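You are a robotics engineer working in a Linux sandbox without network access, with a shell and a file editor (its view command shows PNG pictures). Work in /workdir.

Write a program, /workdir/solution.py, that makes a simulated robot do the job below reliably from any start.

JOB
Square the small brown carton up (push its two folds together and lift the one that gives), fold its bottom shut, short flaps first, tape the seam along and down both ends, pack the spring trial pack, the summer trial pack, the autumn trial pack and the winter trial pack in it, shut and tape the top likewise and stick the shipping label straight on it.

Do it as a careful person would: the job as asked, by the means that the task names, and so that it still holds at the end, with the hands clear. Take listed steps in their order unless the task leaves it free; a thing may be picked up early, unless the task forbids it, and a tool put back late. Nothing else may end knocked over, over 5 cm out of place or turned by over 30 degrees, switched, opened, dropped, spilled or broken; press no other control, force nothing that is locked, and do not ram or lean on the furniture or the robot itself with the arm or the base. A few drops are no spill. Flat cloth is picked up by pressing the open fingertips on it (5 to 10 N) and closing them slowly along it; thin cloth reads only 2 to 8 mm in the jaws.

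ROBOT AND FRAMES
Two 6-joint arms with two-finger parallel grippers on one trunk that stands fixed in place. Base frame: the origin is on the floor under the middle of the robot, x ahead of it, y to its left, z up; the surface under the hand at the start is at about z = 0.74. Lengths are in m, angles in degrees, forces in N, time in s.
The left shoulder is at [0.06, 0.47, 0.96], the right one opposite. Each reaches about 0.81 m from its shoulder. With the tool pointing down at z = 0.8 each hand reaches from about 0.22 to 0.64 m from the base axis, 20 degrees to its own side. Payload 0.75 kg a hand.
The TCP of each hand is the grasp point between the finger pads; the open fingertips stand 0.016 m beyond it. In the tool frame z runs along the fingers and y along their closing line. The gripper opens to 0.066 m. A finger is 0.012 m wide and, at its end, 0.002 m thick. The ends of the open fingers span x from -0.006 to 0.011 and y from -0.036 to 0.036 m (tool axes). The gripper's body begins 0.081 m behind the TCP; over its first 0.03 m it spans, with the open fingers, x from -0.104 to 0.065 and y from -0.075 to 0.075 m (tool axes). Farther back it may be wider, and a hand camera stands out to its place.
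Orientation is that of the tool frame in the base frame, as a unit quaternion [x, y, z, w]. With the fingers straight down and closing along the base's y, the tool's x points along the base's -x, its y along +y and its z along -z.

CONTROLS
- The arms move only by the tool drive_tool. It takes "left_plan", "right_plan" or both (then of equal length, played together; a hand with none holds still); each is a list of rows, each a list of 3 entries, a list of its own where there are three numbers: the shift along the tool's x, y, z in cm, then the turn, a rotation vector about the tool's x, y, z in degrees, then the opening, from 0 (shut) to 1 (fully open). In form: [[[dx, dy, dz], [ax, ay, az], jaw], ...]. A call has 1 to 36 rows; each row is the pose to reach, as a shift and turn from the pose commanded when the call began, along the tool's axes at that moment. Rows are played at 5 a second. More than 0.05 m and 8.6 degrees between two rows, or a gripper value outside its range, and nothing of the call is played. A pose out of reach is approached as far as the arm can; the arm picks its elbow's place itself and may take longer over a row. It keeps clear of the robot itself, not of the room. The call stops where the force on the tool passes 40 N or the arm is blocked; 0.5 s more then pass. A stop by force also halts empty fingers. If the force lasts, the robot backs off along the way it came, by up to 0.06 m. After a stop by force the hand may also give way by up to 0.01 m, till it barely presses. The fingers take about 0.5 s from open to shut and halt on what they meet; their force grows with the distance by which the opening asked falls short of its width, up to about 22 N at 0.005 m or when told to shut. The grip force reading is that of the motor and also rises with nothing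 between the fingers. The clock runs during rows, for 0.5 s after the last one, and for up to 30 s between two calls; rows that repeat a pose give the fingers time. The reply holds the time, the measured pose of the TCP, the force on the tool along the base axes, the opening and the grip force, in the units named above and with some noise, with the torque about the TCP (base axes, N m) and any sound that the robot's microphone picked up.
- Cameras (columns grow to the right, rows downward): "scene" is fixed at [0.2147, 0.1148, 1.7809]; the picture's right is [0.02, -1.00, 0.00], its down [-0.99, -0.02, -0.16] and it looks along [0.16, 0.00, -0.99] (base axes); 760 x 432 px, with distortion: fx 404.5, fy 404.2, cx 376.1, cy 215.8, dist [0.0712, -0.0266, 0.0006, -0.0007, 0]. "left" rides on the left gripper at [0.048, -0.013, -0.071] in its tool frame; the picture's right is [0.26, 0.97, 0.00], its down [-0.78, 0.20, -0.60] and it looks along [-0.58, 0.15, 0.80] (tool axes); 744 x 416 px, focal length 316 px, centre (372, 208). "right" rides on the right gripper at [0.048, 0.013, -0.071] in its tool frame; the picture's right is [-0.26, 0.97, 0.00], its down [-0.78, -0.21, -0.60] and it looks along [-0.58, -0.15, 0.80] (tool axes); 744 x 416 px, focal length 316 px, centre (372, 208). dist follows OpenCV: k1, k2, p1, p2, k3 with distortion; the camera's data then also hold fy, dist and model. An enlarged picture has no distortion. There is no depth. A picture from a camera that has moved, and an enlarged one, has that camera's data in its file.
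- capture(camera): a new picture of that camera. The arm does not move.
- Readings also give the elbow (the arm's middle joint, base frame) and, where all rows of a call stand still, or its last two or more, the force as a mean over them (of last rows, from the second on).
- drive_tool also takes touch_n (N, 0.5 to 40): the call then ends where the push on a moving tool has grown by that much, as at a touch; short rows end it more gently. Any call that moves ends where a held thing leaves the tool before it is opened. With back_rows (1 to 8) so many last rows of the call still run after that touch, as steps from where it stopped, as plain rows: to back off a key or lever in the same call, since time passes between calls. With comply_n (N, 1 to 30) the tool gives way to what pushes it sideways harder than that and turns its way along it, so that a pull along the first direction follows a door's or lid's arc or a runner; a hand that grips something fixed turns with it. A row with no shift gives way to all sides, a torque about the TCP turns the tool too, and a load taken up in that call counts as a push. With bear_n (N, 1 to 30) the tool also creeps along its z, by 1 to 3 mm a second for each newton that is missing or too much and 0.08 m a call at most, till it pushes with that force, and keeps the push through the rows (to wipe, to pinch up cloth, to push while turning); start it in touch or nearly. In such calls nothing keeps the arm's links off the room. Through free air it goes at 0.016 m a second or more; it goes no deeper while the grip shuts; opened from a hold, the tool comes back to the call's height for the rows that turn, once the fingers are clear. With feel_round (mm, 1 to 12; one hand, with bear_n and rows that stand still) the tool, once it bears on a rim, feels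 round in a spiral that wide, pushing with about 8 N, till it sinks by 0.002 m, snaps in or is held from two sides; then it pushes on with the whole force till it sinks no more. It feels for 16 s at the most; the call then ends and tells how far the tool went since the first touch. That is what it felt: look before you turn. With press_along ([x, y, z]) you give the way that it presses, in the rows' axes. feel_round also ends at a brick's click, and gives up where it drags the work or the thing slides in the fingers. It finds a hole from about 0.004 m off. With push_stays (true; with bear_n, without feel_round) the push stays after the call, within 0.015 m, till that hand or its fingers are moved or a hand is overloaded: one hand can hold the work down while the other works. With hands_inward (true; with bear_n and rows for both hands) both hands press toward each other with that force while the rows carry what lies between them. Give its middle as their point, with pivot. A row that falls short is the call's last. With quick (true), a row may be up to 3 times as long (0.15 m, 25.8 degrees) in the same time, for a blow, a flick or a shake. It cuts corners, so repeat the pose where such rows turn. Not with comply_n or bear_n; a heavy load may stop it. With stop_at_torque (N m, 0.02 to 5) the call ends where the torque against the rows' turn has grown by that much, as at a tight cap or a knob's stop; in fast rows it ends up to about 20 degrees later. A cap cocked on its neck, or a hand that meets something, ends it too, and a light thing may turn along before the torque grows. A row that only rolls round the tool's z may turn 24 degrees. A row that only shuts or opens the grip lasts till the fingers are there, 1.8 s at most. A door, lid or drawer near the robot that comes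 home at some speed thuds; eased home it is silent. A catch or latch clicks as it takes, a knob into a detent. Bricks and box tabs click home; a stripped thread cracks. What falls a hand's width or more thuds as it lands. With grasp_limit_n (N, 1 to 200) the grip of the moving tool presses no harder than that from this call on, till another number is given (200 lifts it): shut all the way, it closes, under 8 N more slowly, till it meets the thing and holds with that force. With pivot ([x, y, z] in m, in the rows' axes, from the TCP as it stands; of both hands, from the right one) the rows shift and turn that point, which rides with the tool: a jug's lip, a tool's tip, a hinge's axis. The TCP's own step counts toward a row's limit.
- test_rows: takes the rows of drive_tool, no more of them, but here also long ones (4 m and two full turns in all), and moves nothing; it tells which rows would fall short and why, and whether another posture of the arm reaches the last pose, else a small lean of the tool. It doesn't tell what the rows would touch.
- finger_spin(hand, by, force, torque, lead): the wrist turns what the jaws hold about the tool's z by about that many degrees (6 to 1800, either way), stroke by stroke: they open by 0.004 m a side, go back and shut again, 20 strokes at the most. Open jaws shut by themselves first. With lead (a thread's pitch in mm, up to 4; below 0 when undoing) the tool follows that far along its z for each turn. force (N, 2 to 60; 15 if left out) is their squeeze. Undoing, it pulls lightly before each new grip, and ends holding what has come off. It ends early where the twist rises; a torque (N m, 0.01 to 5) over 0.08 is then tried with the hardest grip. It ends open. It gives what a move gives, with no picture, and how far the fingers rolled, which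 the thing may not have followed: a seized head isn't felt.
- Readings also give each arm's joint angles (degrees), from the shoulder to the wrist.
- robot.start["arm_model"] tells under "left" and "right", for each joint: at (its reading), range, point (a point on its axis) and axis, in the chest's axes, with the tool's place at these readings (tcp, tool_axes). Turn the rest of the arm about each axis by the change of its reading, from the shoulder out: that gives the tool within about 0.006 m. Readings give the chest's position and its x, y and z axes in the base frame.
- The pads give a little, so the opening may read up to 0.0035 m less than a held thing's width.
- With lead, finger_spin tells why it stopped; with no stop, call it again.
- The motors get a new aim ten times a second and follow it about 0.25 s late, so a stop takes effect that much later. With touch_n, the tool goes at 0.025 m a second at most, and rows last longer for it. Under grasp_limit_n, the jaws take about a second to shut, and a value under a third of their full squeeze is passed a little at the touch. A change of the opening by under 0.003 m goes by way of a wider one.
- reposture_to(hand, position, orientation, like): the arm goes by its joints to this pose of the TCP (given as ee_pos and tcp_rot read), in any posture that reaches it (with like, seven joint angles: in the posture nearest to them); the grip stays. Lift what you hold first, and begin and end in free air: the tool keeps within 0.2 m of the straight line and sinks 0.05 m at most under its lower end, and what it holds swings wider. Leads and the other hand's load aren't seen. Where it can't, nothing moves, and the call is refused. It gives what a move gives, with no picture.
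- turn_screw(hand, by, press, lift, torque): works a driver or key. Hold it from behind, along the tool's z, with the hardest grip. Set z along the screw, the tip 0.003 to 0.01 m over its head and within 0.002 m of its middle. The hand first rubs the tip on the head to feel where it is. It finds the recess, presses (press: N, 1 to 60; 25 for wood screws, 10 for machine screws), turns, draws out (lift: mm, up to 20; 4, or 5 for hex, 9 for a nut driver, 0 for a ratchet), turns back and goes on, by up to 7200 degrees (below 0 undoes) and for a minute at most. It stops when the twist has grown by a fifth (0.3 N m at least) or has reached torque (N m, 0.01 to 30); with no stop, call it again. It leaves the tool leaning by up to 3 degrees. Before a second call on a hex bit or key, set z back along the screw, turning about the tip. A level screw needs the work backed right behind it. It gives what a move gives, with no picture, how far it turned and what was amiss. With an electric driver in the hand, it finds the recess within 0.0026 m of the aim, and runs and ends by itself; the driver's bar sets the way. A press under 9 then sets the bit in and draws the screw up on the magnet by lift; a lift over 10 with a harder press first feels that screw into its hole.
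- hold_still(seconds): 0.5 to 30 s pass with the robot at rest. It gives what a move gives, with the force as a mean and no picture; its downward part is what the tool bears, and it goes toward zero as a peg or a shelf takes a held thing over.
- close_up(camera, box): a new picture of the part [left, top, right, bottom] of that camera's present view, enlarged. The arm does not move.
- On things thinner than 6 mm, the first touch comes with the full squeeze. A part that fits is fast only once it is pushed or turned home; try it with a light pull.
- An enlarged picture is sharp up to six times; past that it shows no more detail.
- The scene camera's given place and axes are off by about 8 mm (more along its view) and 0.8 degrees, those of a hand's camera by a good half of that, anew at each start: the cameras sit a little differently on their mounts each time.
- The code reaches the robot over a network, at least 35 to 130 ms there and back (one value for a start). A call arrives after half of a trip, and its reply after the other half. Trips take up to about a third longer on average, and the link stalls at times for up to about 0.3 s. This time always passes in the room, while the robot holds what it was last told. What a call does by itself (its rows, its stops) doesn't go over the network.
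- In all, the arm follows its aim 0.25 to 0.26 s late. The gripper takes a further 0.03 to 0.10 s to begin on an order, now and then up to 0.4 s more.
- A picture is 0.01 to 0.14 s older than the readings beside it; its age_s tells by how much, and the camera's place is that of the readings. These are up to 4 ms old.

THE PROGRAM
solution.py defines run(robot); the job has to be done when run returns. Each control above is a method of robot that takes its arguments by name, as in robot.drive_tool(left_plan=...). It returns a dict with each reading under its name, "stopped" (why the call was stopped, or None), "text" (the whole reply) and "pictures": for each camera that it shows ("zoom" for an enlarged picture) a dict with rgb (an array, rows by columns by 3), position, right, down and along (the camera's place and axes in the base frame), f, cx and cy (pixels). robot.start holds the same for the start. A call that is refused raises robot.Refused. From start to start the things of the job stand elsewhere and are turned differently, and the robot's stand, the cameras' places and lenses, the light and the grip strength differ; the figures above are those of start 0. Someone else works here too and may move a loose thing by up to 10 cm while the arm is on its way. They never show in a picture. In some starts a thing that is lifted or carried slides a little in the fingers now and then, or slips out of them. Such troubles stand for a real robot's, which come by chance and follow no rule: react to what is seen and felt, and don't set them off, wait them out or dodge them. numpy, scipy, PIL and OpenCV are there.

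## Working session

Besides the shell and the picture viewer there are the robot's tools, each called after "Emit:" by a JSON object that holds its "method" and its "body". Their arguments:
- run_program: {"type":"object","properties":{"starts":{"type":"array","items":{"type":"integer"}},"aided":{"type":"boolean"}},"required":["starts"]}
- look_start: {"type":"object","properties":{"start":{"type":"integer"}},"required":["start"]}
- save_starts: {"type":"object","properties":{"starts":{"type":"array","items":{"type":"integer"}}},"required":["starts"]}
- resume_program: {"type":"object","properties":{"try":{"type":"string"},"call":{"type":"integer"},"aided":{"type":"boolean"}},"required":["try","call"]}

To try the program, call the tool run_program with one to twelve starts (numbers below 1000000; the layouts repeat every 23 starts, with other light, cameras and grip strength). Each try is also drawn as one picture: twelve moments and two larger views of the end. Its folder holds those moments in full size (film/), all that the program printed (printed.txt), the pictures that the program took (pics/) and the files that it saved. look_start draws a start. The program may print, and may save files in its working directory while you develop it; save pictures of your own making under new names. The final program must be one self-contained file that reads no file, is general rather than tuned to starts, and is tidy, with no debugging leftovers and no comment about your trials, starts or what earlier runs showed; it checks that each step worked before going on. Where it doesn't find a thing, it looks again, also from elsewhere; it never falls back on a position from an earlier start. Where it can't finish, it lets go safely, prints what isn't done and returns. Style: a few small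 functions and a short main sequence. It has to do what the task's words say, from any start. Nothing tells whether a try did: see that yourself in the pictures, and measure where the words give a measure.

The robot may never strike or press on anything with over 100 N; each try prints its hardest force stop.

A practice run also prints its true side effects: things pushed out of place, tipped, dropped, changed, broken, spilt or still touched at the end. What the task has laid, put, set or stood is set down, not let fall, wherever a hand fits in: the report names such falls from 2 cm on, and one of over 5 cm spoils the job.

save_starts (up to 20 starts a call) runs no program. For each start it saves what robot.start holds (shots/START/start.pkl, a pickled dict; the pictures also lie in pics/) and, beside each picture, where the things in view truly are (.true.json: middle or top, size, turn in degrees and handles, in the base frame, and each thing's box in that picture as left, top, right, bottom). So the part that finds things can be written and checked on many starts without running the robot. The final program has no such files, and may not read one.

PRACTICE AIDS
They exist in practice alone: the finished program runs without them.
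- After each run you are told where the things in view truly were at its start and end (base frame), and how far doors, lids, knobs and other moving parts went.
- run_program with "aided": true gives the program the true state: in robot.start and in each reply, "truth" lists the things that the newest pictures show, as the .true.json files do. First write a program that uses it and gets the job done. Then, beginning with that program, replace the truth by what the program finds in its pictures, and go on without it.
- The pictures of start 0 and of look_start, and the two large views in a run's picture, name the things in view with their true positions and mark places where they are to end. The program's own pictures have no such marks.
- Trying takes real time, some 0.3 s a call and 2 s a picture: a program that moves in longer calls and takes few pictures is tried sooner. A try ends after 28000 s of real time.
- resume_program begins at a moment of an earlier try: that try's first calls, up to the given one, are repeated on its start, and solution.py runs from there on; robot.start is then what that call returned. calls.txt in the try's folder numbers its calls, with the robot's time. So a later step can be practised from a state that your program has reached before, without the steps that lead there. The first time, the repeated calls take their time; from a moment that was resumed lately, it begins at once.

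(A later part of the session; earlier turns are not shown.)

Emit:
{"method": "run_program", "body": {"starts": [236,242,252,238,239,244,246,233,231,234], "aided": true}}

```text
start 236: the program ran to its end; ended at 642 s after 448 calls; force stops 0; side effects: tc label is still touched; picture: runs/097_start236/film.png
truly, at the start (base frame, m): small brown carton middle [0.386, -0.087, 0.742], turned -74.0 degrees; spring trial pack middle [0.427, 0.173, 0.76], turned -177.0 degrees; small brown carton inside top [0.343, -0.099, 0.818], turned -74.0 degrees; summer trial pack middle [0.408, 0.336, 0.76], turned 13.0 degrees; autumn trial pack middle [0.638, 0.081, 0.76], turned 27.0 degrees; winter trial pack middle [0.313, 0.117, 0.76], turned -51.0 degrees; shipping label middle [0.603, 0.214, 0.815], turned -80.0 degrees; small brown carton left wall middle [0.376, -0.053, 0.748], turned to 2.0 degrees (shut 90.0, open 0.0); small brown carton left bottom flap middle [0.294, -0.077, 0.748], turned to 0.0 degrees (shut 90.0, open 0.0); small brown carton front bottom flap middle [0.301, -0.112, 0.742], turned to 0.0 degrees (shut 90.0, open 0.0); small brown carton left top flap middle [0.457, -0.029, 0.748], turned to 0.0 degrees (shut 90.0, open 0.0); small brown carton front top flap middle [0.471, -0.062, 0.742], turned to 0.0 degrees (shut 90.0, open 0.0); small brown carton back wall middle [0.428, -0.23, 0.751], turned to 178.0 degrees (shut 90.0, open 0.0); small brown carton back bottom flap middle [0.343, -0.255, 0.751], turned to 0.0 degrees (shut 90.0, open 0.0); small brown carton back top flap middle [0.513, -0.205, 0.751], turned to 0.0 degrees (shut 90.0, open 0.0); label feeder middle [0.628, 0.219, 0.777], turned -80.0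 degrees
truly, at the end (base frame, m): small brown carton middle [0.329, -0.2, 0.866], turned -41.0 degrees; spring trial pack middle [0.289, 0.341, 0.76], turned -120.0 degrees; small brown carton inside top [0.379, -0.141, 0.911], turned -41.0 degrees; summer trial pack middle [0.408, 0.336, 0.76], turned 13.0 degrees; autumn trial pack middle [0.51, 0.4, 0.76], turned -31.0 degrees; winter trial pack middle [0.329, 0.438, 0.76], turned 91.0 degrees; shipping label middle [0.406, -0.115, 0.954], turned -133.0 degrees; small brown carton back bottom flap middle [0.405, -0.113, 0.917], turned to 90.3 degrees (shut 90.0, open 0.0); small brown carton left bottom flap middle [0.324, -0.094, 0.913], turned to 90.0 degrees (shut 90.0, open 0.0); small brown carton front bottom flap middle [0.354, -0.171, 0.917], turned to 90.1 degrees (shut 90.0, open 0.0); small brown carton back wall middle [0.43, -0.084, 0.866], turned to 90.5 degrees (shut 90.0, open 0.0); small brown carton left wall middle [0.295, -0.069, 0.866], turned to 89.5 degrees (shut 90.0, open 0.0); small brown carton right bottom flap middle [0.435, -0.19, 0.913], turned to 90.0 degrees (shut 90.0, open 0.0); small brown carton right wall middle [0.464, -0.215, 0.866], turned to 89.5 degrees (shut 90.0, open 0.0); small brown carton back top flap middle [0.43, -0.084, 0.778], turned to -0.4 degrees (shut 90.0, open 0.0); small brown carton left top flap middle [0.295, -0.069, 0.782], turned to 1.0 degrees (shut 90.0, open 0.0)
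truly, parts that move: small brown carton left wall turns from 90 (shut) to 0 (open) degrees: 2 at the start, 2 to 135 on the way, 89.5 at the end; small brown carton left bottom flap turns from 90 (shut) to 0 (open) degrees: 0 at the start, -8.1 to 104.6 on the way, 90 at the end; small brown carton front bottom flap turns from 90 (shut) to 0 (open) degrees: 0 at the start, 0 to 90.3 on the way, 90.1 at the end; small brown carton left top flap turns from 90 (shut) to 0 (open) degrees: 0 at the start, 0 to 3.6 on the way, 1 at the end; small brown carton front top flap turns from 90 (shut) to 0 (open) degrees: 0 at the start, -2.5 to 4.3 on the way, 1.2 at the end; small brown carton back wall turns from 90 (shut) to 0 (open) degrees: 178 at the start, 45 to 178 on the way, 90.5 at the end; small brown carton back bottom flap turns from 90 (shut) to 0 (open) degrees: 0 at the start, 0 to 90.3 on the way, 90.3 at the end; small brown carton back top flap turns from 90 (shut) to 0 (open) degrees: 0 at the start, -4.3 to 5.7 on the way, -0.4 at the end

start 242: the program ran to its end; ended at 625 s after 424 calls; force stops 0; side effects: tc label is still touched; picture: runs/097_start242/film.png
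truly, at the start (base frame, m): small brown carton middle [0.369, -0.063, 0.742], turned -82.0 degrees; spring trial pack middle [0.336, 0.341, 0.76], turned 54.0 degrees; small brown carton inside top [0.325, -0.068, 0.818], turned -82.0 degrees; summer trial pack middle [0.368, 0.179, 0.76], turned 5.0 degrees; autumn trial pack middle [0.467, 0.372, 0.76], turned 123.0 degrees; winter trial pack middle [0.468, 0.219, 0.76], turned -4.0 degrees; shipping label middle [0.566, 0.208, 0.815], turned -107.0 degrees; small brown carton left bottom flap middle [0.281, -0.039, 0.748], turned to 0.0 degrees (shut 90.0, open 0.0); small brown carton left wall middle [0.365, -0.028, 0.748], turned to 2.0 degrees (shut 90.0, open 0.0); small brown carton front bottom flap middle [0.281, -0.074, 0.742], turned to 0.0 degrees (shut 90.0, open 0.0); small brown carton left top flap middle [0.449, -0.016, 0.748], turned to 0.0 degrees (shut 90.0, open 0.0); small brown carton front top flap middle [0.458, -0.051, 0.742], turned to 0.0 degrees (shut 90.0, open 0.0); small brown carton back bottom flap middle [0.301, -0.223, 0.751], turned to 0.0 degrees (shut 90.0, open 0.0); small brown carton back wall middle [0.39, -0.211, 0.751], turned to 178.0 degrees (shut 90.0, open 0.0); small brown carton back top flap middle [0.478, -0.199, 0.751], turned to 0.0 degrees (shut 90.0, open 0.0); label feeder middle [0.591, 0.2, 0.777], turned -107.0 degrees
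truly, at the end (base frame, m): small brown carton middle [0.314, -0.193, 0.866], turned -42.0 degrees; spring trial pack middle [0.336, 0.341, 0.76], turned 54.0 degrees; small brown carton inside top [0.366, -0.136, 0.911], turned -42.0 degrees; summer trial pack middle [0.583, 0.404, 0.76], turned 29.0 degrees; autumn trial pack middle [0.467, 0.372, 0.76], turned 123.0 degrees; winter trial pack middle [0.469, 0.228, 0.76], turned 89.0 degrees; shipping label middle [0.406, -0.111, 0.96], turned -133.0 degrees; small brown carton back bottom flap middle [0.391, -0.107, 0.917], turned to 90.3 degrees (shut 90.0, open 0.0); small brown carton left bottom flap middle [0.311, -0.086, 0.913], turned to 90.0 degrees (shut 90.0, open 0.0); small brown carton front bottom flap middle [0.34, -0.164, 0.917], turned to 90.1 degrees (shut 90.0, open 0.0); small brown carton back wall middle [0.417, -0.078, 0.866], turned to 90.1 degrees (shut 90.0, open 0.0); small brown carton right bottom flap middle [0.421, -0.185, 0.913], turned to 90.0 degrees (shut 90.0, open 0.0); small brown carton left wall middle [0.282, -0.061, 0.866], turned to 89.9 degrees (shut 90.0, open 0.0); small brown carton right wall middle [0.449, -0.21, 0.866], turned to 89.9 degrees (shut 90.0, open 0.0); small brown carton back top flap middle [0.417, -0.078, 0.778], turned to -0.3 degrees (shut 90.0, open 0.0); small brown carton left top flap middle [0.283, -0.061, 0.782], turned to 1.0 degrees (shut 90.0, open 0.0)
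truly, parts that move: small brown carton left bottom flap turns from 90 (shut) to 0 (open) degrees: 0 at the start, -6.2 to 104.8 on the way, 90 at the end; small brown carton left wall turns from 90 (shut) to 0 (open) degrees: 2 at the start, 2 to 135 on the way, 89.9 at the end; small brown carton front bottom flap turns from 90 (shut) to 0 (open) degrees: 0 at the start, -1.5 to 90.3 on the way, 90.1 at the end; small brown carton left top flap turns from 90 (shut) to 0 (open) degrees: 0 at the start, 0 to 6.1 on the way, 1 at the end; small brown carton front top flap turns from 90 (shut) to 0 (open) degrees: 0 at the start, -1.1 to 3.9 on the way, 1.7 at the end; small brown carton back bottom flap turns from 90 (shut) to 0 (open) degrees: 0 at the start, -1.4 to 90.3 on the way, 90.3 at the end; small brown carton back wall turns from 90 (shut) to 0 (open) degrees: 178 at the start, 45 to 178 on the way, 90.1 at the end; small brown carton back top flap turns from 90 (shut) to 0 (open) degrees: 0 at the start, -2.3 to 0 on the way, -0.3 at the end

start 252: the program ran to its end; ended at 680 s after 386 calls; force stops 0; side effects: trial carton left is still touched; picture: runs/097_start252/film.png
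truly, at the start (base frame, m): small brown carton middle [0.493, -0.029, 0.742], turned -99.0 degrees; spring trial pack middle [0.377, 0.303, 0.76], turned 144.0 degrees; small brown carton inside top [0.449, -0.022, 0.818], turned -99.0 degrees; summer trial pack middle [0.446, 0.153, 0.76], turned -72.0 degrees; autumn trial pack middle [0.476, 0.305, 0.76], turned 175.0 degrees; winter trial pack middle [0.621, 0.15, 0.76], turned -7.0 degrees; shipping label middle [0.575, 0.302, 0.815], turned -111.0 degrees; small brown carton front bottom flap middle [0.405, -0.014, 0.742], turned to 0.0 degrees (shut 90.0, open 0.0); small brown carton left bottom flap middle [0.415, 0.02, 0.748], turned to 0.0 degrees (shut 90.0, open 0.0); small brown carton back bottom flap middle [0.381, -0.162, 0.751], turned to 0.0 degrees (shut 90.0, open 0.0); label feeder middle [0.6, 0.293, 0.777], turned -111.0 degrees; small brown carton left wall middle [0.499, 0.006, 0.748], turned to 2.0 degrees (shut 90.0, open 0.0); small brown carton back wall middle [0.468, -0.177, 0.751], turned to 178.0 degrees (shut 90.0, open 0.0); small brown carton left top flap middle [0.582, -0.008, 0.748], turned to 0.0 degrees (shut 90.0, open 0.0); small brown carton front top flap middle [0.581, -0.044, 0.742], turned to 0.0 degrees (shut 90.0, open 0.0); small brown carton back top flap middle [0.556, -0.192, 0.751], turned to 0.0 degrees (shut 90.0, open 0.0)
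truly, at the end (base frame, m): small brown carton middle [0.265, -0.144, 0.859], turned -34.0 degrees; spring trial pack middle [0.377, 0.303, 0.76], turned 144.0 degrees; summer trial pack middle [0.482, 0.421, 0.76], turned -90.0 degrees; autumn trial pack middle [0.363, 0.44, 0.76], turned -89.0 degrees; winter trial pack middle [0.466, 0.261, 0.76], turned 121.0 degrees; shipping label middle [0.575, 0.302, 0.815], turned -111.0 degrees; small brown carton front bottom flap middle [0.259, -0.119, 0.935], turned to 50.6 degrees (shut 90.0, open 0.0); small brown carton right bottom flap middle [0.35, -0.119, 0.934], turned to 87.0 degrees (shut 90.0, open 0.0); small brown carton right wall middle [0.395, -0.139, 0.897], turned to 89.9 degrees (shut 90.0, open 0.0); small brown carton front top flap middle [0.29, -0.143, 0.773], turned to 1.0 degrees (shut 90.0, open 0.0); small brown carton right top flap middle [0.419, -0.139, 0.815], turned to -0.1 degrees (shut 90.0, open 0.0); small brown carton back bottom flap middle [0.308, -0.039, 0.949], turned to 50.4 degrees (shut 90.0, open 0.0); red tape gun middle [0.54, -0.5, 0.769], turned 15.0 degrees; small brown carton left bottom flap middle [0.231, -0.039, 0.899], turned to 87.0 degrees (shut 90.0, open 0.0); small brown carton back wall middle [0.344, -0.014, 0.882], turned to 90.1 degrees (shut 90.0, open 0.0)
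truly, parts that move: small brown carton front bottom flap turns from 90 (shut) to 0 (open) degrees: 0 at the start, 0 to 90.3 on the way, 50.6 at the end; small brown carton left bottom flap turns from 90 (shut) to 0 (open) degrees: 0 at the start, -8.7 to 105 on the way, 87 at the end; small brown carton back bottom flap turns from 90 (shut) to 0 (open) degrees: 0 at the start, 0 to 90.3 on the way, 50.4 at the end; small brown carton left wall turns from 90 (shut) to 0 (open) degrees: 2 at the start, 2 to 135 on the way, 89.9 at the end; small brown carton back wall turns from 90 (shut) to 0 (open) degrees: 178 at the start, 45 to 178 on the way, 90.1 at the end; small brown carton left top flap turns from 90 (shut) to 0 (open) degrees: 0 at the start, 0 to 2.5 on the way, 1.3 at the end; small brown carton front top flap turns from 90 (shut) to 0 (open) degrees: 0 at the start, -4.8 to 3.5 on the way, 1 at the end; small brown carton back top flap turns from 90 (shut) to 0 (open) degrees: 0 at the start, -2 to 4.1 on the way, 0.1 at the end
tape seam: the tape gun does not sit well in the hand
tape seam: the tape gun does not sit well in the hand

start 238: the program ran to its end; ended at 585 s after 405 calls; force stops 0; side effects: tc label is still touched; picture: runs/097_start238/film.png
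truly, at the start (base frame, m): small brown carton middle [0.406, -0.104, 0.742], turned -81.0 degrees; spring trial pack middle [0.454, 0.326, 0.76], turned 140.0 degrees; small brown carton inside top [0.362, -0.111, 0.818], turned -81.0 degrees; summer trial pack middle [0.339, 0.374, 0.76], turned -25.0 degrees; autumn trial pack middle [0.433, 0.16, 0.76], turned 52.0 degrees; winter trial pack middle [0.583, 0.166, 0.76], turned 120.0 degrees; shipping label middle [0.575, 0.329, 0.815], turned -117.0 degrees; small brown carton left wall middle [0.4, -0.069, 0.748], turned to 2.0 degrees (shut 90.0, open 0.0); small brown carton left bottom flap middle [0.316, -0.083, 0.748], turned to 0.0 degrees (shut 90.0, open 0.0); small brown carton front bottom flap middle [0.318, -0.118, 0.742], turned to 0.0 degrees (shut 90.0, open 0.0); small brown carton left top flap middle [0.484, -0.055, 0.748], turned to 0.0 degrees (shut 90.0, open 0.0); small brown carton front top flap middle [0.493, -0.089, 0.742], turned to 0.0 degrees (shut 90.0, open 0.0); label feeder middle [0.599, 0.317, 0.777], turned -117.0 degrees; small brown carton back wall middle [0.43, -0.252, 0.751], turned to 178.0 degrees (shut 90.0, open 0.0); small brown carton back bottom flap middle [0.342, -0.266, 0.751], turned to 0.0 degrees (shut 90.0, open 0.0); small brown carton back top flap middle [0.518, -0.237, 0.751], turned to 0.0 degrees (shut 90.0, open 0.0)
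truly, at the end (base frame, m): small brown carton middle [0.315, -0.192, 0.866], turned -42.0 degrees; spring trial pack middle [0.454, 0.326, 0.76], turned 140.0 degrees; small brown carton inside top [0.367, -0.135, 0.911], turned -42.0 degrees; summer trial pack middle [0.339, 0.374, 0.76], turned -25.0 degrees; autumn trial pack middle [0.325, 0.258, 0.76], turned 89.0 degrees; winter trial pack middle [0.484, 0.223, 0.76], turned 85.0 degrees; shipping label middle [0.399, -0.118, 0.954], turned -134.0 degrees; small brown carton back bottom flap middle [0.394, -0.108, 0.917], turned to 90.3 degrees (shut 90.0, open 0.0); small brown carton left bottom flap middle [0.313, -0.087, 0.913], turned to 90.0 degrees (shut 90.0, open 0.0); small brown carton front bottom flap middle [0.341, -0.164, 0.917], turned to 90.1 degrees (shut 90.0, open 0.0); small brown carton back wall middle [0.42, -0.08, 0.866], turned to 90.9 degrees (shut 90.0, open 0.0); small brown carton right bottom flap middle [0.422, -0.185, 0.913], turned to 90.0 degrees (shut 90.0, open 0.0); small brown carton left wall middle [0.285, -0.061, 0.866], turned to 89.1 degrees (shut 90.0, open 0.0); small brown carton right wall middle [0.45, -0.211, 0.866], turned to 89.1 degrees (shut 90.0, open 0.0); small brown carton back top flap middle [0.42, -0.08, 0.778], turned to -0.0 degrees (shut 90.0, open 0.0); small brown carton left top flap middle [0.285, -0.061, 0.782], turned to 1.0 degrees (shut 90.0, open 0.0)
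truly, parts that move: small brown carton left wall turns from 90 (shut) to 0 (open) degrees: 2 at the start, 2 to 135 on the way, 89.1 at the end; small brown carton left bottom flap turns from 90 (shut) to 0 (open) degrees: 0 at the start, -7.3 to 104.9 on the way, 90 at the end; small brown carton front bottom flap turns from 90 (shut) to 0 (open) degrees: 0 at the start, 0 to 90.3 on the way, 90.1 at the end; small brown carton left top flap turns from 90 (shut) to 0 (open) degrees: 0 at the start, 0 to 5.6 on the way, 1 at the end; small brown carton front top flap turns from 90 (shut) to 0 (open) degrees: 0 at the start, -2.6 to 7.2 on the way, 2.1 at the end; small brown carton back wall turns from 90 (shut) to 0 (open) degrees: 178 at the start, 45 to 178 on the way, 90.9 at the end; small brown carton back bottom flap turns from 90 (shut) to 0 (open) degrees: 0 at the start, 0 to 90.3 on the way, 90.3 at the end; small brown carton back top flap turns from 90 (shut) to 0 (open) degrees: 0 at the start, -4.8 to 5.7 on the way, -0 at the end

start 239: the program ran to its end; ended at 728 s after 498 calls; force stops 0; side effects: none; picture: runs/097_start239/film.png
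truly, at the start (base frame, m): spring trial pack middle [0.322, 0.327, 0.76], turned 33.0 degrees; small brown carton inside top [0.291, -0.086, 0.818], turned -77.0 degrees; summer trial pack middle [0.318, 0.205, 0.76], turned 76.0 degrees; autumn trial pack middle [0.445, 0.356, 0.76], turned 1.0 degrees; winter trial pack middle [0.443, 0.155, 0.76], turned -104.0 degrees; shipping label middle [0.588, 0.224, 0.815], turned -79.0 degrees; small brown carton left wall middle [0.327, -0.042, 0.748], turned to 2.0 degrees (shut 90.0, open 0.0); small brown carton left bottom flap middle [0.244, -0.061, 0.748], turned to 0.0 degrees (shut 90.0, open 0.0); small brown carton front bottom flap middle [0.248, -0.096, 0.742], turned to 0.0 degrees (shut 90.0, open 0.0); small brown carton left top flap middle [0.409, -0.022, 0.748], turned to 0.0 degrees (shut 90.0, open 0.0); small brown carton front top flap middle [0.421, -0.055, 0.742], turned to 0.0 degrees (shut 90.0, open 0.0); small brown carton back wall middle [0.37, -0.221, 0.751], turned to 178.0 degrees (shut 90.0, open 0.0); small brown carton back bottom flap middle [0.283, -0.242, 0.751], turned to 0.0 degrees (shut 90.0, open 0.0); small brown carton back top flap middle [0.456, -0.201, 0.751], turned to 0.0 degrees (shut 90.0, open 0.0); small brown carton right wall middle [0.378, -0.256, 0.744], turned to 2.0 degrees (shut 90.0, open 0.0); small brown carton right bottom flap middle [0.295, -0.275, 0.744], turned to -0.0 degrees (shut 90.0, open 0.0)
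truly, at the end (base frame, m): small brown carton middle [0.304, -0.187, 0.866], turned -41.0 degrees; spring trial pack middle [0.322, 0.327, 0.76], turned 33.0 degrees; small brown carton inside top [0.354, -0.129, 0.911], turned -41.0 degrees; summer trial pack middle [0.555, 0.417, 0.76], turned 90.0 degrees; autumn trial pack middle [0.445, 0.356, 0.76], turned 1.0 degrees; winter trial pack middle [0.356, 0.417, 0.76], turned -90.0 degrees; shipping label middle [0.588, 0.224, 0.815], turned -79.0 degrees
truly, parts that move: small brown carton left wall turns from 90 (shut) to 0 (open) degrees: 2 at the start, 2 to 135 on the way, 88.9 at the end; small brown carton left bottom flap turns from 90 (shut) to 0 (open) degrees: 0 at the start, -13.1 to 105.4 on the way, 87.9 at the end; small brown carton front bottom flap turns from 90 (shut) to 0 (open) degrees: 0 at the start, -1.5 to 90.3 on the way, 52.5 at the end; small brown carton left top flap turns from 90 (shut) to 0 (open) degrees: 0 at the start, 0 to 4.5 on the way, 1 at the end; small brown carton front top flap turns from 90 (shut) to 0 (open) degrees: 0 at the start, -5.8 to 7 on the way, 1.2 at the end; small brown carton back wall turns from 90 (shut) to 0 (open) degrees: 178 at the start, 45 to 178 on the way, 91.1 at the end; small brown carton back bottom flap turns from 90 (shut) to 0 (open) degrees: 0 at the start, -1.5 to 90.3 on the way, 52.4 at the end; small brown carton back top flap turns from 90 (shut) to 0 (open) degrees: 0 at the start, -4.6 to 0 on the way, -4.6 at the end
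square up: the flat carton has not followed the hands
tape seam: the tape does not stick
tape seam: the tape does not stick

start 244: the program ran to its end; ended at 676 s after 450 calls; force stops 0; side effects: tc label is still touched; picture: runs/097_start244/film.png
truly, at the start (base frame, m): small brown carton middle [0.462, -0.097, 0.742], turned -69.0 degrees; spring trial pack middle [0.413, 0.293, 0.76], turned -151.0 degrees; small brown carton inside top [0.42, -0.113, 0.818], turned -69.0 degrees; summer trial pack middle [0.403, 0.133, 0.76], turned -70.0 degrees; autumn trial pack middle [0.547, 0.334, 0.76], turned -167.0 degrees; winter trial pack middle [0.548, 0.189, 0.76], turned -131.0 degrees; shipping label middle [0.674, 0.184, 0.815], turned -108.0 degrees; small brown carton left bottom flap middle [0.37, -0.094, 0.748], turned to 0.0 degrees (shut 90.0, open 0.0); small brown carton front bottom flap middle [0.379, -0.129, 0.742], turned to 0.0 degrees (shut 90.0, open 0.0); small brown carton left wall middle [0.449, -0.064, 0.748], turned to 2.0 degrees (shut 90.0, open 0.0); small brown carton left top flap middle [0.528, -0.033, 0.748], turned to 0.0 degrees (shut 90.0, open 0.0); small brown carton front top flap middle [0.545, -0.065, 0.742], turned to 0.0 degrees (shut 90.0, open 0.0); small brown carton back bottom flap middle [0.433, -0.268, 0.751], turned to 0.0 degrees (shut 90.0, open 0.0); small brown carton back wall middle [0.516, -0.236, 0.751], turned to 178.0 degrees (shut 90.0, open 0.0); label feeder middle [0.699, 0.176, 0.777], turned -108.0 degrees; small brown carton back top flap middle [0.599, -0.204, 0.751], turned to 0.0 degrees (shut 90.0, open 0.0)
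truly, at the end (base frame, m): small brown carton middle [0.345, -0.199, 0.866], turned -38.0 degrees; spring trial pack middle [0.413, 0.293, 0.76], turned -151.0 degrees; small brown carton inside top [0.392, -0.139, 0.911], turned -38.0 degrees; summer trial pack middle [0.437, 0.413, 0.76], turned -91.0 degrees; autumn trial pack middle [0.547, 0.334, 0.76], turned -167.0 degrees; winter trial pack middle [0.524, 0.234, 0.76], turned 169.0 degrees; shipping label middle [0.401, -0.123, 0.958], turned -135.0 degrees; small brown carton left bottom flap middle [0.335, -0.095, 0.913], turned to 90.0 degrees (shut 90.0, open 0.0); small brown carton back bottom flap middle [0.419, -0.11, 0.917], turned to 90.3 degrees (shut 90.0, open 0.0); small brown carton front bottom flap middle [0.369, -0.169, 0.917], turned to 90.1 degrees (shut 90.0, open 0.0); small brown carton left wall middle [0.306, -0.071, 0.866], turned to 88.7 degrees (shut 90.0, open 0.0); small brown carton back wall middle [0.442, -0.08, 0.866], turned to 91.3 degrees (shut 90.0, open 0.0); small brown carton right bottom flap middle [0.452, -0.184, 0.913], turned to 90.0 degrees (shut 90.0, open 0.0); small brown carton right wall middle [0.482, -0.208, 0.866], turned to 88.7 degrees (shut 90.0, open 0.0); small brown carton left top flap middle [0.306, -0.071, 0.782], turned to 0.5 degrees (shut 90.0, open 0.0); small brown carton back top flap middle [0.443, -0.08, 0.778], turned to -0.3 degrees (shut 90.0, open 0.0)
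truly, parts that move: small brown carton left bottom flap turns from 90 (shut) to 0 (open) degrees: 0 at the start, -7 to 105.2 on the way, 90 at the end; small brown carton front bottom flap turns from 90 (shut) to 0 (open) degrees: 0 at the start, -1.1 to 90.3 on the way, 90.1 at the end; small brown carton left wall turns from 90 (shut) to 0 (open) degrees: 2 at the start, 2 to 135 on the way, 88.7 at the end; small brown carton left top flap turns from 90 (shut) to 0 (open) degrees: 0 at the start, -0.4 to 4.7 on the way, 0.5 at the end; small brown carton front top flap turns from 90 (shut) to 0 (open) degrees: 0 at the start, -1.9 to 4 on the way, 1 at the end; small brown carton back bottom flap turns from 90 (shut) to 0 (open) degrees: 0 at the start, -0.2 to 90.3 on the way, 90.3 at the end; small brown carton back wall turns from 90 (shut) to 0 (open) degrees: 178 at the start, 45 to 178 on the way, 91.3 at the end; small brown carton back top flap turns from 90 (shut) to 0 (open) degrees: 0 at the start, -2.9 to 0.7 on the way, -0.3 at the end
tape seam: the tape gun has slipped out of the fingers

start 246: the program ran to its end; ended at 786 s after 585 calls; force stops 0; side effects: tc label is still touched; picture: runs/097_start246/film.png
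truly, at the start (base frame, m): spring trial pack middle [0.299, 0.165, 0.76], turned -164.0 degrees; small brown carton inside top [0.317, -0.099, 0.818], turned -94.0 degrees; summer trial pack middle [0.489, 0.309, 0.76], turned -56.0 degrees; autumn trial pack middle [0.506, 0.165, 0.76], turned 118.0 degrees; winter trial pack middle [0.321, 0.291, 0.76], turned 90.0 degrees; shipping label middle [0.615, 0.195, 0.815], turned -99.0 degrees; small brown carton left bottom flap middle [0.279, -0.062, 0.748], turned to 0.0 degrees (shut 90.0, open 0.0); small brown carton front bottom flap middle [0.273, -0.097, 0.742], turned to 0.0 degrees (shut 90.0, open 0.0); small brown carton left wall middle [0.364, -0.067, 0.748], turned to 2.0 degrees (shut 90.0, open 0.0); small brown carton left top flap middle [0.449, -0.073, 0.748], turned to 0.0 degrees (shut 90.0, open 0.0); small brown carton front top flap middle [0.45, -0.108, 0.742], turned to 0.0 degrees (shut 90.0, open 0.0); small brown carton back bottom flap middle [0.263, -0.246, 0.751], turned to 0.0 degrees (shut 90.0, open 0.0); small brown carton back wall middle [0.352, -0.252, 0.751], turned to 178.0 degrees (shut 90.0, open 0.0); label feeder middle [0.641, 0.191, 0.777], turned -99.0 degrees; small brown carton right bottom flap middle [0.265, -0.281, 0.744], turned to -0.0 degrees (shut 90.0, open 0.0); small brown carton right wall middle [0.349, -0.287, 0.744], turned to 2.0 degrees (shut 90.0, open 0.0)
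truly, at the end (base frame, m): small brown carton middle [0.348, -0.211, 0.866], turned -36.0 degrees; spring trial pack middle [0.431, 0.419, 0.76], turned -89.0 degrees; small brown carton inside top [0.393, -0.149, 0.911], turned -36.0 degrees; summer trial pack middle [0.489, 0.309, 0.76], turned -56.0 degrees; winter trial pack middle [0.321, 0.291, 0.76], turned 90.0 degrees; shipping label middle [0.407, -0.114, 0.961], turned -134.0 degrees; small brown carton left bottom flap middle [0.335, -0.109, 0.913], turned to 90.0 degrees (shut 90.0, open 0.0); small brown carton back bottom flap middle [0.421, -0.122, 0.917], turned to 90.3 degrees (shut 90.0, open 0.0); small brown carton front bottom flap middle [0.37, -0.181, 0.917], turned to 90.1 degrees (shut 90.0, open 0.0); small brown carton left wall middle [0.305, -0.085, 0.866], turned to 87.5 degrees (shut 90.0, open 0.0); small brown carton back wall middle [0.443, -0.091, 0.866], turned to 92.5 degrees (shut 90.0, open 0.0); small brown carton right bottom flap middle [0.456, -0.193, 0.913], turned to 90.0 degrees (shut 90.0, open 0.0); small brown carton right wall middle [0.486, -0.217, 0.866], turned to 87.5 degrees (shut 90.0, open 0.0); small brown carton left top flap middle [0.306, -0.086, 0.782], turned to 0.9 degrees (shut 90.0, open 0.0); small brown carton back top flap middle [0.443, -0.091, 0.778], turned to 0.7 degrees (shut 90.0, open 0.0); small brown carton front top flap middle [0.348, -0.211, 0.778], turned to -0.0 degrees (shut 90.0, open 0.0)
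truly, parts that move: small brown carton left bottom flap turns from 90 (shut) to 0 (open) degrees: 0 at the start, -7.6 to 105.1 on the way, 90 at the end; small brown carton front bottom flap turns from 90 (shut) to 0 (open) degrees: 0 at the start, -1.5 to 90.3 on the way, 90.1 at the end; small brown carton left wall turns from 90 (shut) to 0 (open) degrees: 2 at the start, 2 to 135 on the way, 87.5 at the end; small brown carton left top flap turns from 90 (shut) to 0 (open) degrees: 0 at the start, 0 to 2.6 on the way, 0.9 at the end; small brown carton front top flap turns from 90 (shut) to 0 (open) degrees: 0 at the start, -1.8 to 4.2 on the way, -0 at the end; small brown carton back bottom flap turns from 90 (shut) to 0 (open) degrees: 0 at the start, -1.3 to 90.3 on the way, 90.3 at the end; small brown carton back wall turns from 90 (shut) to 0 (open) degrees: 178 at the start, 45 to 178 on the way, 92.5 at the end; small brown carton right bottom flap turns from 90 (shut) to 0 (open) degrees: -0 at the start, -7.9 to 94.2 on the way, 90 at the end
tape seam: the tape does not cover the seam

start 233: the program ran to its end; ended at 763 s after 585 calls; force stops 0; side effects: tc label is still touched; picture: runs/097_start233/film.png
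truly, at the start (base frame, m): small brown carton middle [0.499, -0.096, 0.742], turned -93.0 degrees; spring trial pack middle [0.444, 0.108, 0.76], turned -13.0 degrees; small brown carton inside top [0.454, -0.094, 0.818], turned -93.0 degrees; summer trial pack middle [0.333, 0.234, 0.76], turned -126.0 degrees; autumn trial pack middle [0.416, 0.394, 0.76], turned -137.0 degrees; winter trial pack middle [0.555, 0.07, 0.76], turned 83.0 degrees; shipping label middle [0.565, 0.259, 0.815], turned -80.0 degrees; small brown carton left bottom flap middle [0.415, -0.057, 0.748], turned to 0.0 degrees (shut 90.0, open 0.0); small brown carton front bottom flap middle [0.41, -0.091, 0.742], turned to 0.0 degrees (shut 90.0, open 0.0); label feeder middle [0.59, 0.264, 0.777], turned -80.0 degrees; small brown carton left wall middle [0.5, -0.061, 0.748], turned to 2.0 degrees (shut 90.0, open 0.0); small brown carton back bottom flap middle [0.402, -0.241, 0.751], turned to 0.0 degrees (shut 90.0, open 0.0); small brown carton back wall middle [0.491, -0.246, 0.751], turned to 178.0 degrees (shut 90.0, open 0.0); small brown carton left top flap middle [0.585, -0.065, 0.748], turned to 0.0 degrees (shut 90.0, open 0.0); small brown carton front top flap middle [0.587, -0.1, 0.742], turned to 0.0 degrees (shut 90.0, open 0.0); small brown carton back top flap middle [0.58, -0.25, 0.751], turned to 0.0 degrees (shut 90.0, open 0.0)
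truly, at the end (base frame, m): small brown carton middle [0.335, -0.21, 0.866], turned -40.0 degrees; spring trial pack middle [0.554, 0.415, 0.76], turned 90.0 degrees; small brown carton inside top [0.384, -0.15, 0.911], turned -40.0 degrees; summer trial pack middle [0.4, 0.285, 0.76], turned -112.0 degrees; autumn trial pack middle [0.416, 0.394, 0.76], turned -137.0 degrees; winter trial pack middle [0.293, 0.379, 0.76], turned 120.0 degrees; shipping label middle [0.409, -0.117, 0.96], turned -134.0 degrees; small brown carton back bottom flap middle [0.411, -0.122, 0.917], turned to 90.3 degrees (shut 90.0, open 0.0); small brown carton left bottom flap middle [0.328, -0.104, 0.913], turned to 90.0 degrees (shut 90.0, open 0.0); small brown carton front bottom flap middle [0.36, -0.18, 0.917], turned to 90.0 degrees (shut 90.0, open 0.0); small brown carton back wall middle [0.435, -0.093, 0.866], turned to 90.9 degrees (shut 90.0, open 0.0); small brown carton left wall middle [0.299, -0.08, 0.866], turned to 89.1 degrees (shut 90.0, open 0.0); small brown carton right bottom flap middle [0.442, -0.198, 0.913], turned to 90.0 degrees (shut 90.0, open 0.0); small brown carton right wall middle [0.471, -0.222, 0.866], turned to 89.1 degrees (shut 90.0, open 0.0); small brown carton back top flap middle [0.434, -0.093, 0.778], turned to 1.3 degrees (shut 90.0, open 0.0); small brown carton left top flap middle [0.3, -0.08, 0.782], turned to 0.9 degrees (shut 90.0, open 0.0)
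truly, parts that move: small brown carton left bottom flap turns from 90 (shut) to 0 (open) degrees: 0 at the start, -6.4 to 104.6 on the way, 90 at the end; small brown carton front bottom flap turns from 90 (shut) to 0 (open) degrees: 0 at the start, 0 to 90.3 on the way, 90 at the end; small brown carton left wall turns from 90 (shut) to 0 (open) degrees: 2 at the start, 2 to 135 on the way, 89.1 at the end; small brown carton back bottom flap turns from 90 (shut) to 0 (open) degrees: 0 at the start, 0 to 90.3 on the way, 90.3 at the end; small brown carton back wall turns from 90 (shut) to 0 (open) degrees: 178 at the start, 45 to 178 on the way, 90.9 at the end; small brown carton left top flap turns from 90 (shut) to 0 (open) degrees: 0 at the start, 0 to 3.6 on the way, 0.9 at the end; small brown carton front top flap turns from 90 (shut) to 0 (open) degrees: 0 at the start, -1.6 to 4 on the way, -0.3 at the end; small brown carton back top flap turns from 90 (shut) to 0 (open) degrees: 0 at the start, -3.6 to 1.3 on the way, 1.3 at the end
tape seam: the tape gun has slipped out of the fingers

start 231: the program ran to its end; ended at 626 s after 414 calls; force stops 0; side effects: tc label is still touched; picture: runs/097_start231/film.png
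truly, at the start (base frame, m): small brown carton middle [0.471, -0.083, 0.742], turned -66.0 degrees; spring trial pack middle [0.389, 0.313, 0.76], turned -138.0 degrees; small brown carton inside top [0.43, -0.101, 0.818], turned -66.0 degrees; summer trial pack middle [0.411, 0.158, 0.76], turned 133.0 degrees; autumn trial pack middle [0.486, 0.291, 0.76], turned -173.0 degrees; winter trial pack middle [0.525, 0.174, 0.76], turned -89.0 degrees; shipping label middle [0.652, 0.165, 0.815], turned -118.0 degrees; small brown carton left bottom flap middle [0.379, -0.085, 0.748], turned to 0.0 degrees (shut 90.0, open 0.0); small brown carton front bottom flap middle [0.389, -0.119, 0.742], turned to 0.0 degrees (shut 90.0, open 0.0); small brown carton left wall middle [0.456, -0.051, 0.748], turned to 2.0 degrees (shut 90.0, open 0.0); small brown carton left top flap middle [0.534, -0.017, 0.748], turned to 0.0 degrees (shut 90.0, open 0.0); small brown carton front top flap middle [0.552, -0.047, 0.742], turned to 0.0 degrees (shut 90.0, open 0.0); label feeder middle [0.675, 0.153, 0.777], turned -118.0 degrees; small brown carton back bottom flap middle [0.449, -0.256, 0.751], turned to 0.0 degrees (shut 90.0, open 0.0); small brown carton back wall middle [0.531, -0.22, 0.751], turned to 178.0 degrees (shut 90.0, open 0.0); small brown carton back top flap middle [0.612, -0.184, 0.751], turned to 0.0 degrees (shut 90.0, open 0.0)
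truly, at the end (base frame, m): small brown carton middle [0.347, -0.199, 0.866], turned -40.0 degrees; spring trial pack middle [0.389, 0.313, 0.76], turned -138.0 degrees; small brown carton inside top [0.396, -0.14, 0.911], turned -40.0 degrees; summer trial pack middle [0.529, 0.423, 0.76], turned 90.0 degrees; autumn trial pack middle [0.465, 0.296, 0.76], turned -174.0 degrees; winter trial pack middle [0.598, 0.323, 0.76], turned -85.0 degrees; shipping label middle [0.409, -0.111, 0.96], turned -134.0 degrees; small brown carton left bottom flap middle [0.34, -0.093, 0.913], turned to 90.0 degrees (shut 90.0, open 0.0); small brown carton back bottom flap middle [0.421, -0.11, 0.917], turned to 90.3 degrees (shut 90.0, open 0.0); small brown carton front bottom flap middle [0.371, -0.17, 0.917], turned to 89.7 degrees (shut 90.0, open 0.0); small brown carton left wall middle [0.31, -0.068, 0.866], turned to 90.1 degrees (shut 90.0, open 0.0); small brown carton back wall middle [0.445, -0.081, 0.866], turned to 89.9 degrees (shut 90.0, open 0.0); small brown carton right bottom flap middle [0.452, -0.188, 0.913], turned to 90.0 degrees (shut 90.0, open 0.0); small brown carton right wall middle [0.482, -0.212, 0.866], turned to 90.1 degrees (shut 90.0, open 0.0); small brown carton left top flap middle [0.31, -0.068, 0.782], turned to 0.1 degrees (shut 90.0, open 0.0); small brown carton back top flap middle [0.445, -0.081, 0.778], turned to 0.4 degrees (shut 90.0, open 0.0)
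truly, parts that move: small brown carton left bottom flap turns from 90 (shut) to 0 (open) degrees: 0 at the start, -9.6 to 104.5 on the way, 90 at the end; small brown carton front bottom flap turns from 90 (shut) to 0 (open) degrees: 0 at the start, -0.4 to 90.3 on the way, 89.7 at the end; small brown carton left wall turns from 90 (shut) to 0 (open) degrees: 2 at the start, 2 to 135 on the way, 90.1 at the end; small brown carton left top flap turns from 90 (shut) to 0 (open) degrees: 0 at the start, 0 to 3 on the way, 0.1 at the end; small brown carton front top flap turns from 90 (shut) to 0 (open) degrees: 0 at the start, -4.4 to 4 on the way, 0.9 at the end; small brown carton back bottom flap turns from 90 (shut) to 0 (open) degrees: 0 at the start, -0.3 to 90.3 on the way, 90.3 at the end; small brown carton back wall turns from 90 (shut) to 0 (open) degrees: 178 at the start, 45 to 178 on the way, 89.9 at the end; small brown carton back top flap turns from 90 (shut) to 0 (open) degrees: 0 at the start, -2.2 to 0.4 on the way, 0.4 at the end

start 234: the program ran to its end; ended at 613 s after 421 calls; force stops 0; side effects: tc label is still touched; picture: runs/097_start234/film.png
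truly, at the start (base frame, m): small brown carton middle [0.45, -0.101, 0.742], turned -91.0 degrees; spring trial pack middle [0.393, 0.392, 0.76], turned 35.0 degrees; small brown carton inside top [0.406, -0.1, 0.818], turned -91.0 degrees; summer trial pack middle [0.362, 0.263, 0.76], turned -177.0 degrees; autumn trial pack middle [0.472, 0.203, 0.76], turned 2.0 degrees; winter trial pack middle [0.36, 0.132, 0.76], turned -140.0 degrees; shipping label middle [0.604, 0.239, 0.815], turned -70.0 degrees; small brown carton left bottom flap middle [0.366, -0.064, 0.748], turned to 0.0 degrees (shut 90.0, open 0.0); small brown carton front bottom flap middle [0.361, -0.099, 0.742], turned to 0.0 degrees (shut 90.0, open 0.0); small brown carton left wall middle [0.451, -0.066, 0.748], turned to 2.0 degrees (shut 90.0, open 0.0); small brown carton back bottom flap middle [0.359, -0.249, 0.751], turned to 0.0 degrees (shut 90.0, open 0.0); small brown carton left top flap middle [0.536, -0.067, 0.748], turned to 0.0 degrees (shut 90.0, open 0.0); label feeder middle [0.629, 0.248, 0.777], turned -70.0 degrees; small brown carton front top flap middle [0.539, -0.102, 0.742], turned to 0.0 degrees (shut 90.0, open 0.0); small brown carton back wall middle [0.448, -0.251, 0.751], turned to 178.0 degrees (shut 90.0, open 0.0); small brown carton back top flap middle [0.537, -0.252, 0.751], turned to 0.0 degrees (shut 90.0, open 0.0)
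truly, at the end (base frame, m): small brown carton middle [0.315, -0.201, 0.866], turned -42.0 degrees; spring trial pack middle [0.393, 0.392, 0.76], turned 35.0 degrees; small brown carton inside top [0.367, -0.144, 0.911], turned -42.0 degrees; summer trial pack middle [0.362, 0.263, 0.76], turned -177.0 degrees; autumn trial pack middle [0.448, 0.28, 0.76], turned 3.0 degrees; winter trial pack middle [0.54, 0.417, 0.76], turned -90.0 degrees; shipping label middle [0.403, -0.118, 0.952], turned -135.0 degrees; small brown carton back bottom flap middle [0.394, -0.117, 0.917], turned to 90.3 degrees (shut 90.0, open 0.0); small brown carton left bottom flap middle [0.313, -0.096, 0.913], turned to 90.0 degrees (shut 90.0, open 0.0); small brown carton front bottom flap middle [0.341, -0.173, 0.917], turned to 90.2 degrees (shut 90.0, open 0.0); small brown carton back wall middle [0.42, -0.089, 0.866], turned to 90.8 degrees (shut 90.0, open 0.0); small brown carton right bottom flap middle [0.422, -0.194, 0.913], turned to 90.0 degrees (shut 90.0, open 0.0); small brown carton left wall middle [0.285, -0.069, 0.866], turned to 89.2 degrees (shut 90.0, open 0.0); small brown carton right wall middle [0.45, -0.22, 0.866], turned to 89.2 degrees (shut 90.0, open 0.0); small brown carton back top flap middle [0.421, -0.089, 0.778], turned to -0.6 degrees (shut 90.0, open 0.0); small brown carton left top flap middle [0.286, -0.07, 0.782], turned to 1.0 degrees (shut 90.0, open 0.0)
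truly, parts that move: small brown carton left bottom flap turns from 90 (shut) to 0 (open) degrees: 0 at the start, -2.8 to 105.7 on the way, 90 at the end; small brown carton front bottom flap turns from 90 (shut) to 0 (open) degrees: 0 at the start, 0 to 90.3 on the way, 90.2 at the end; small brown carton left wall turns from 90 (shut) to 0 (open) degrees: 2 at the start, 2 to 135 on the way, 89.2 at the end; small brown carton back bottom flap turns from 90 (shut) to 0 (open) degrees: 0 at the start, 0 to 90.3 on the way, 90.3 at the end; small brown carton left top flap turns from 90 (shut) to 0 (open) degrees: 0 at the start, 0 to 4.9 on the way, 1 at the end; small brown carton front top flap turns from 90 (shut) to 0 (open) degrees: 0 at the start, -1.4 to 3.2 on the way, 1.8 at the end; small brown carton back wall turns from 90 (shut) to 0 (open) degrees: 178 at the start, 45 to 178 on the way, 90.8 at the end; small brown carton back top flap turns from 90 (shut) to 0 (open) degrees: 0 at the start, -4.2 to 0 on the way, -0.6 at the end
set aside: the autumn pack is not between the fingers
```

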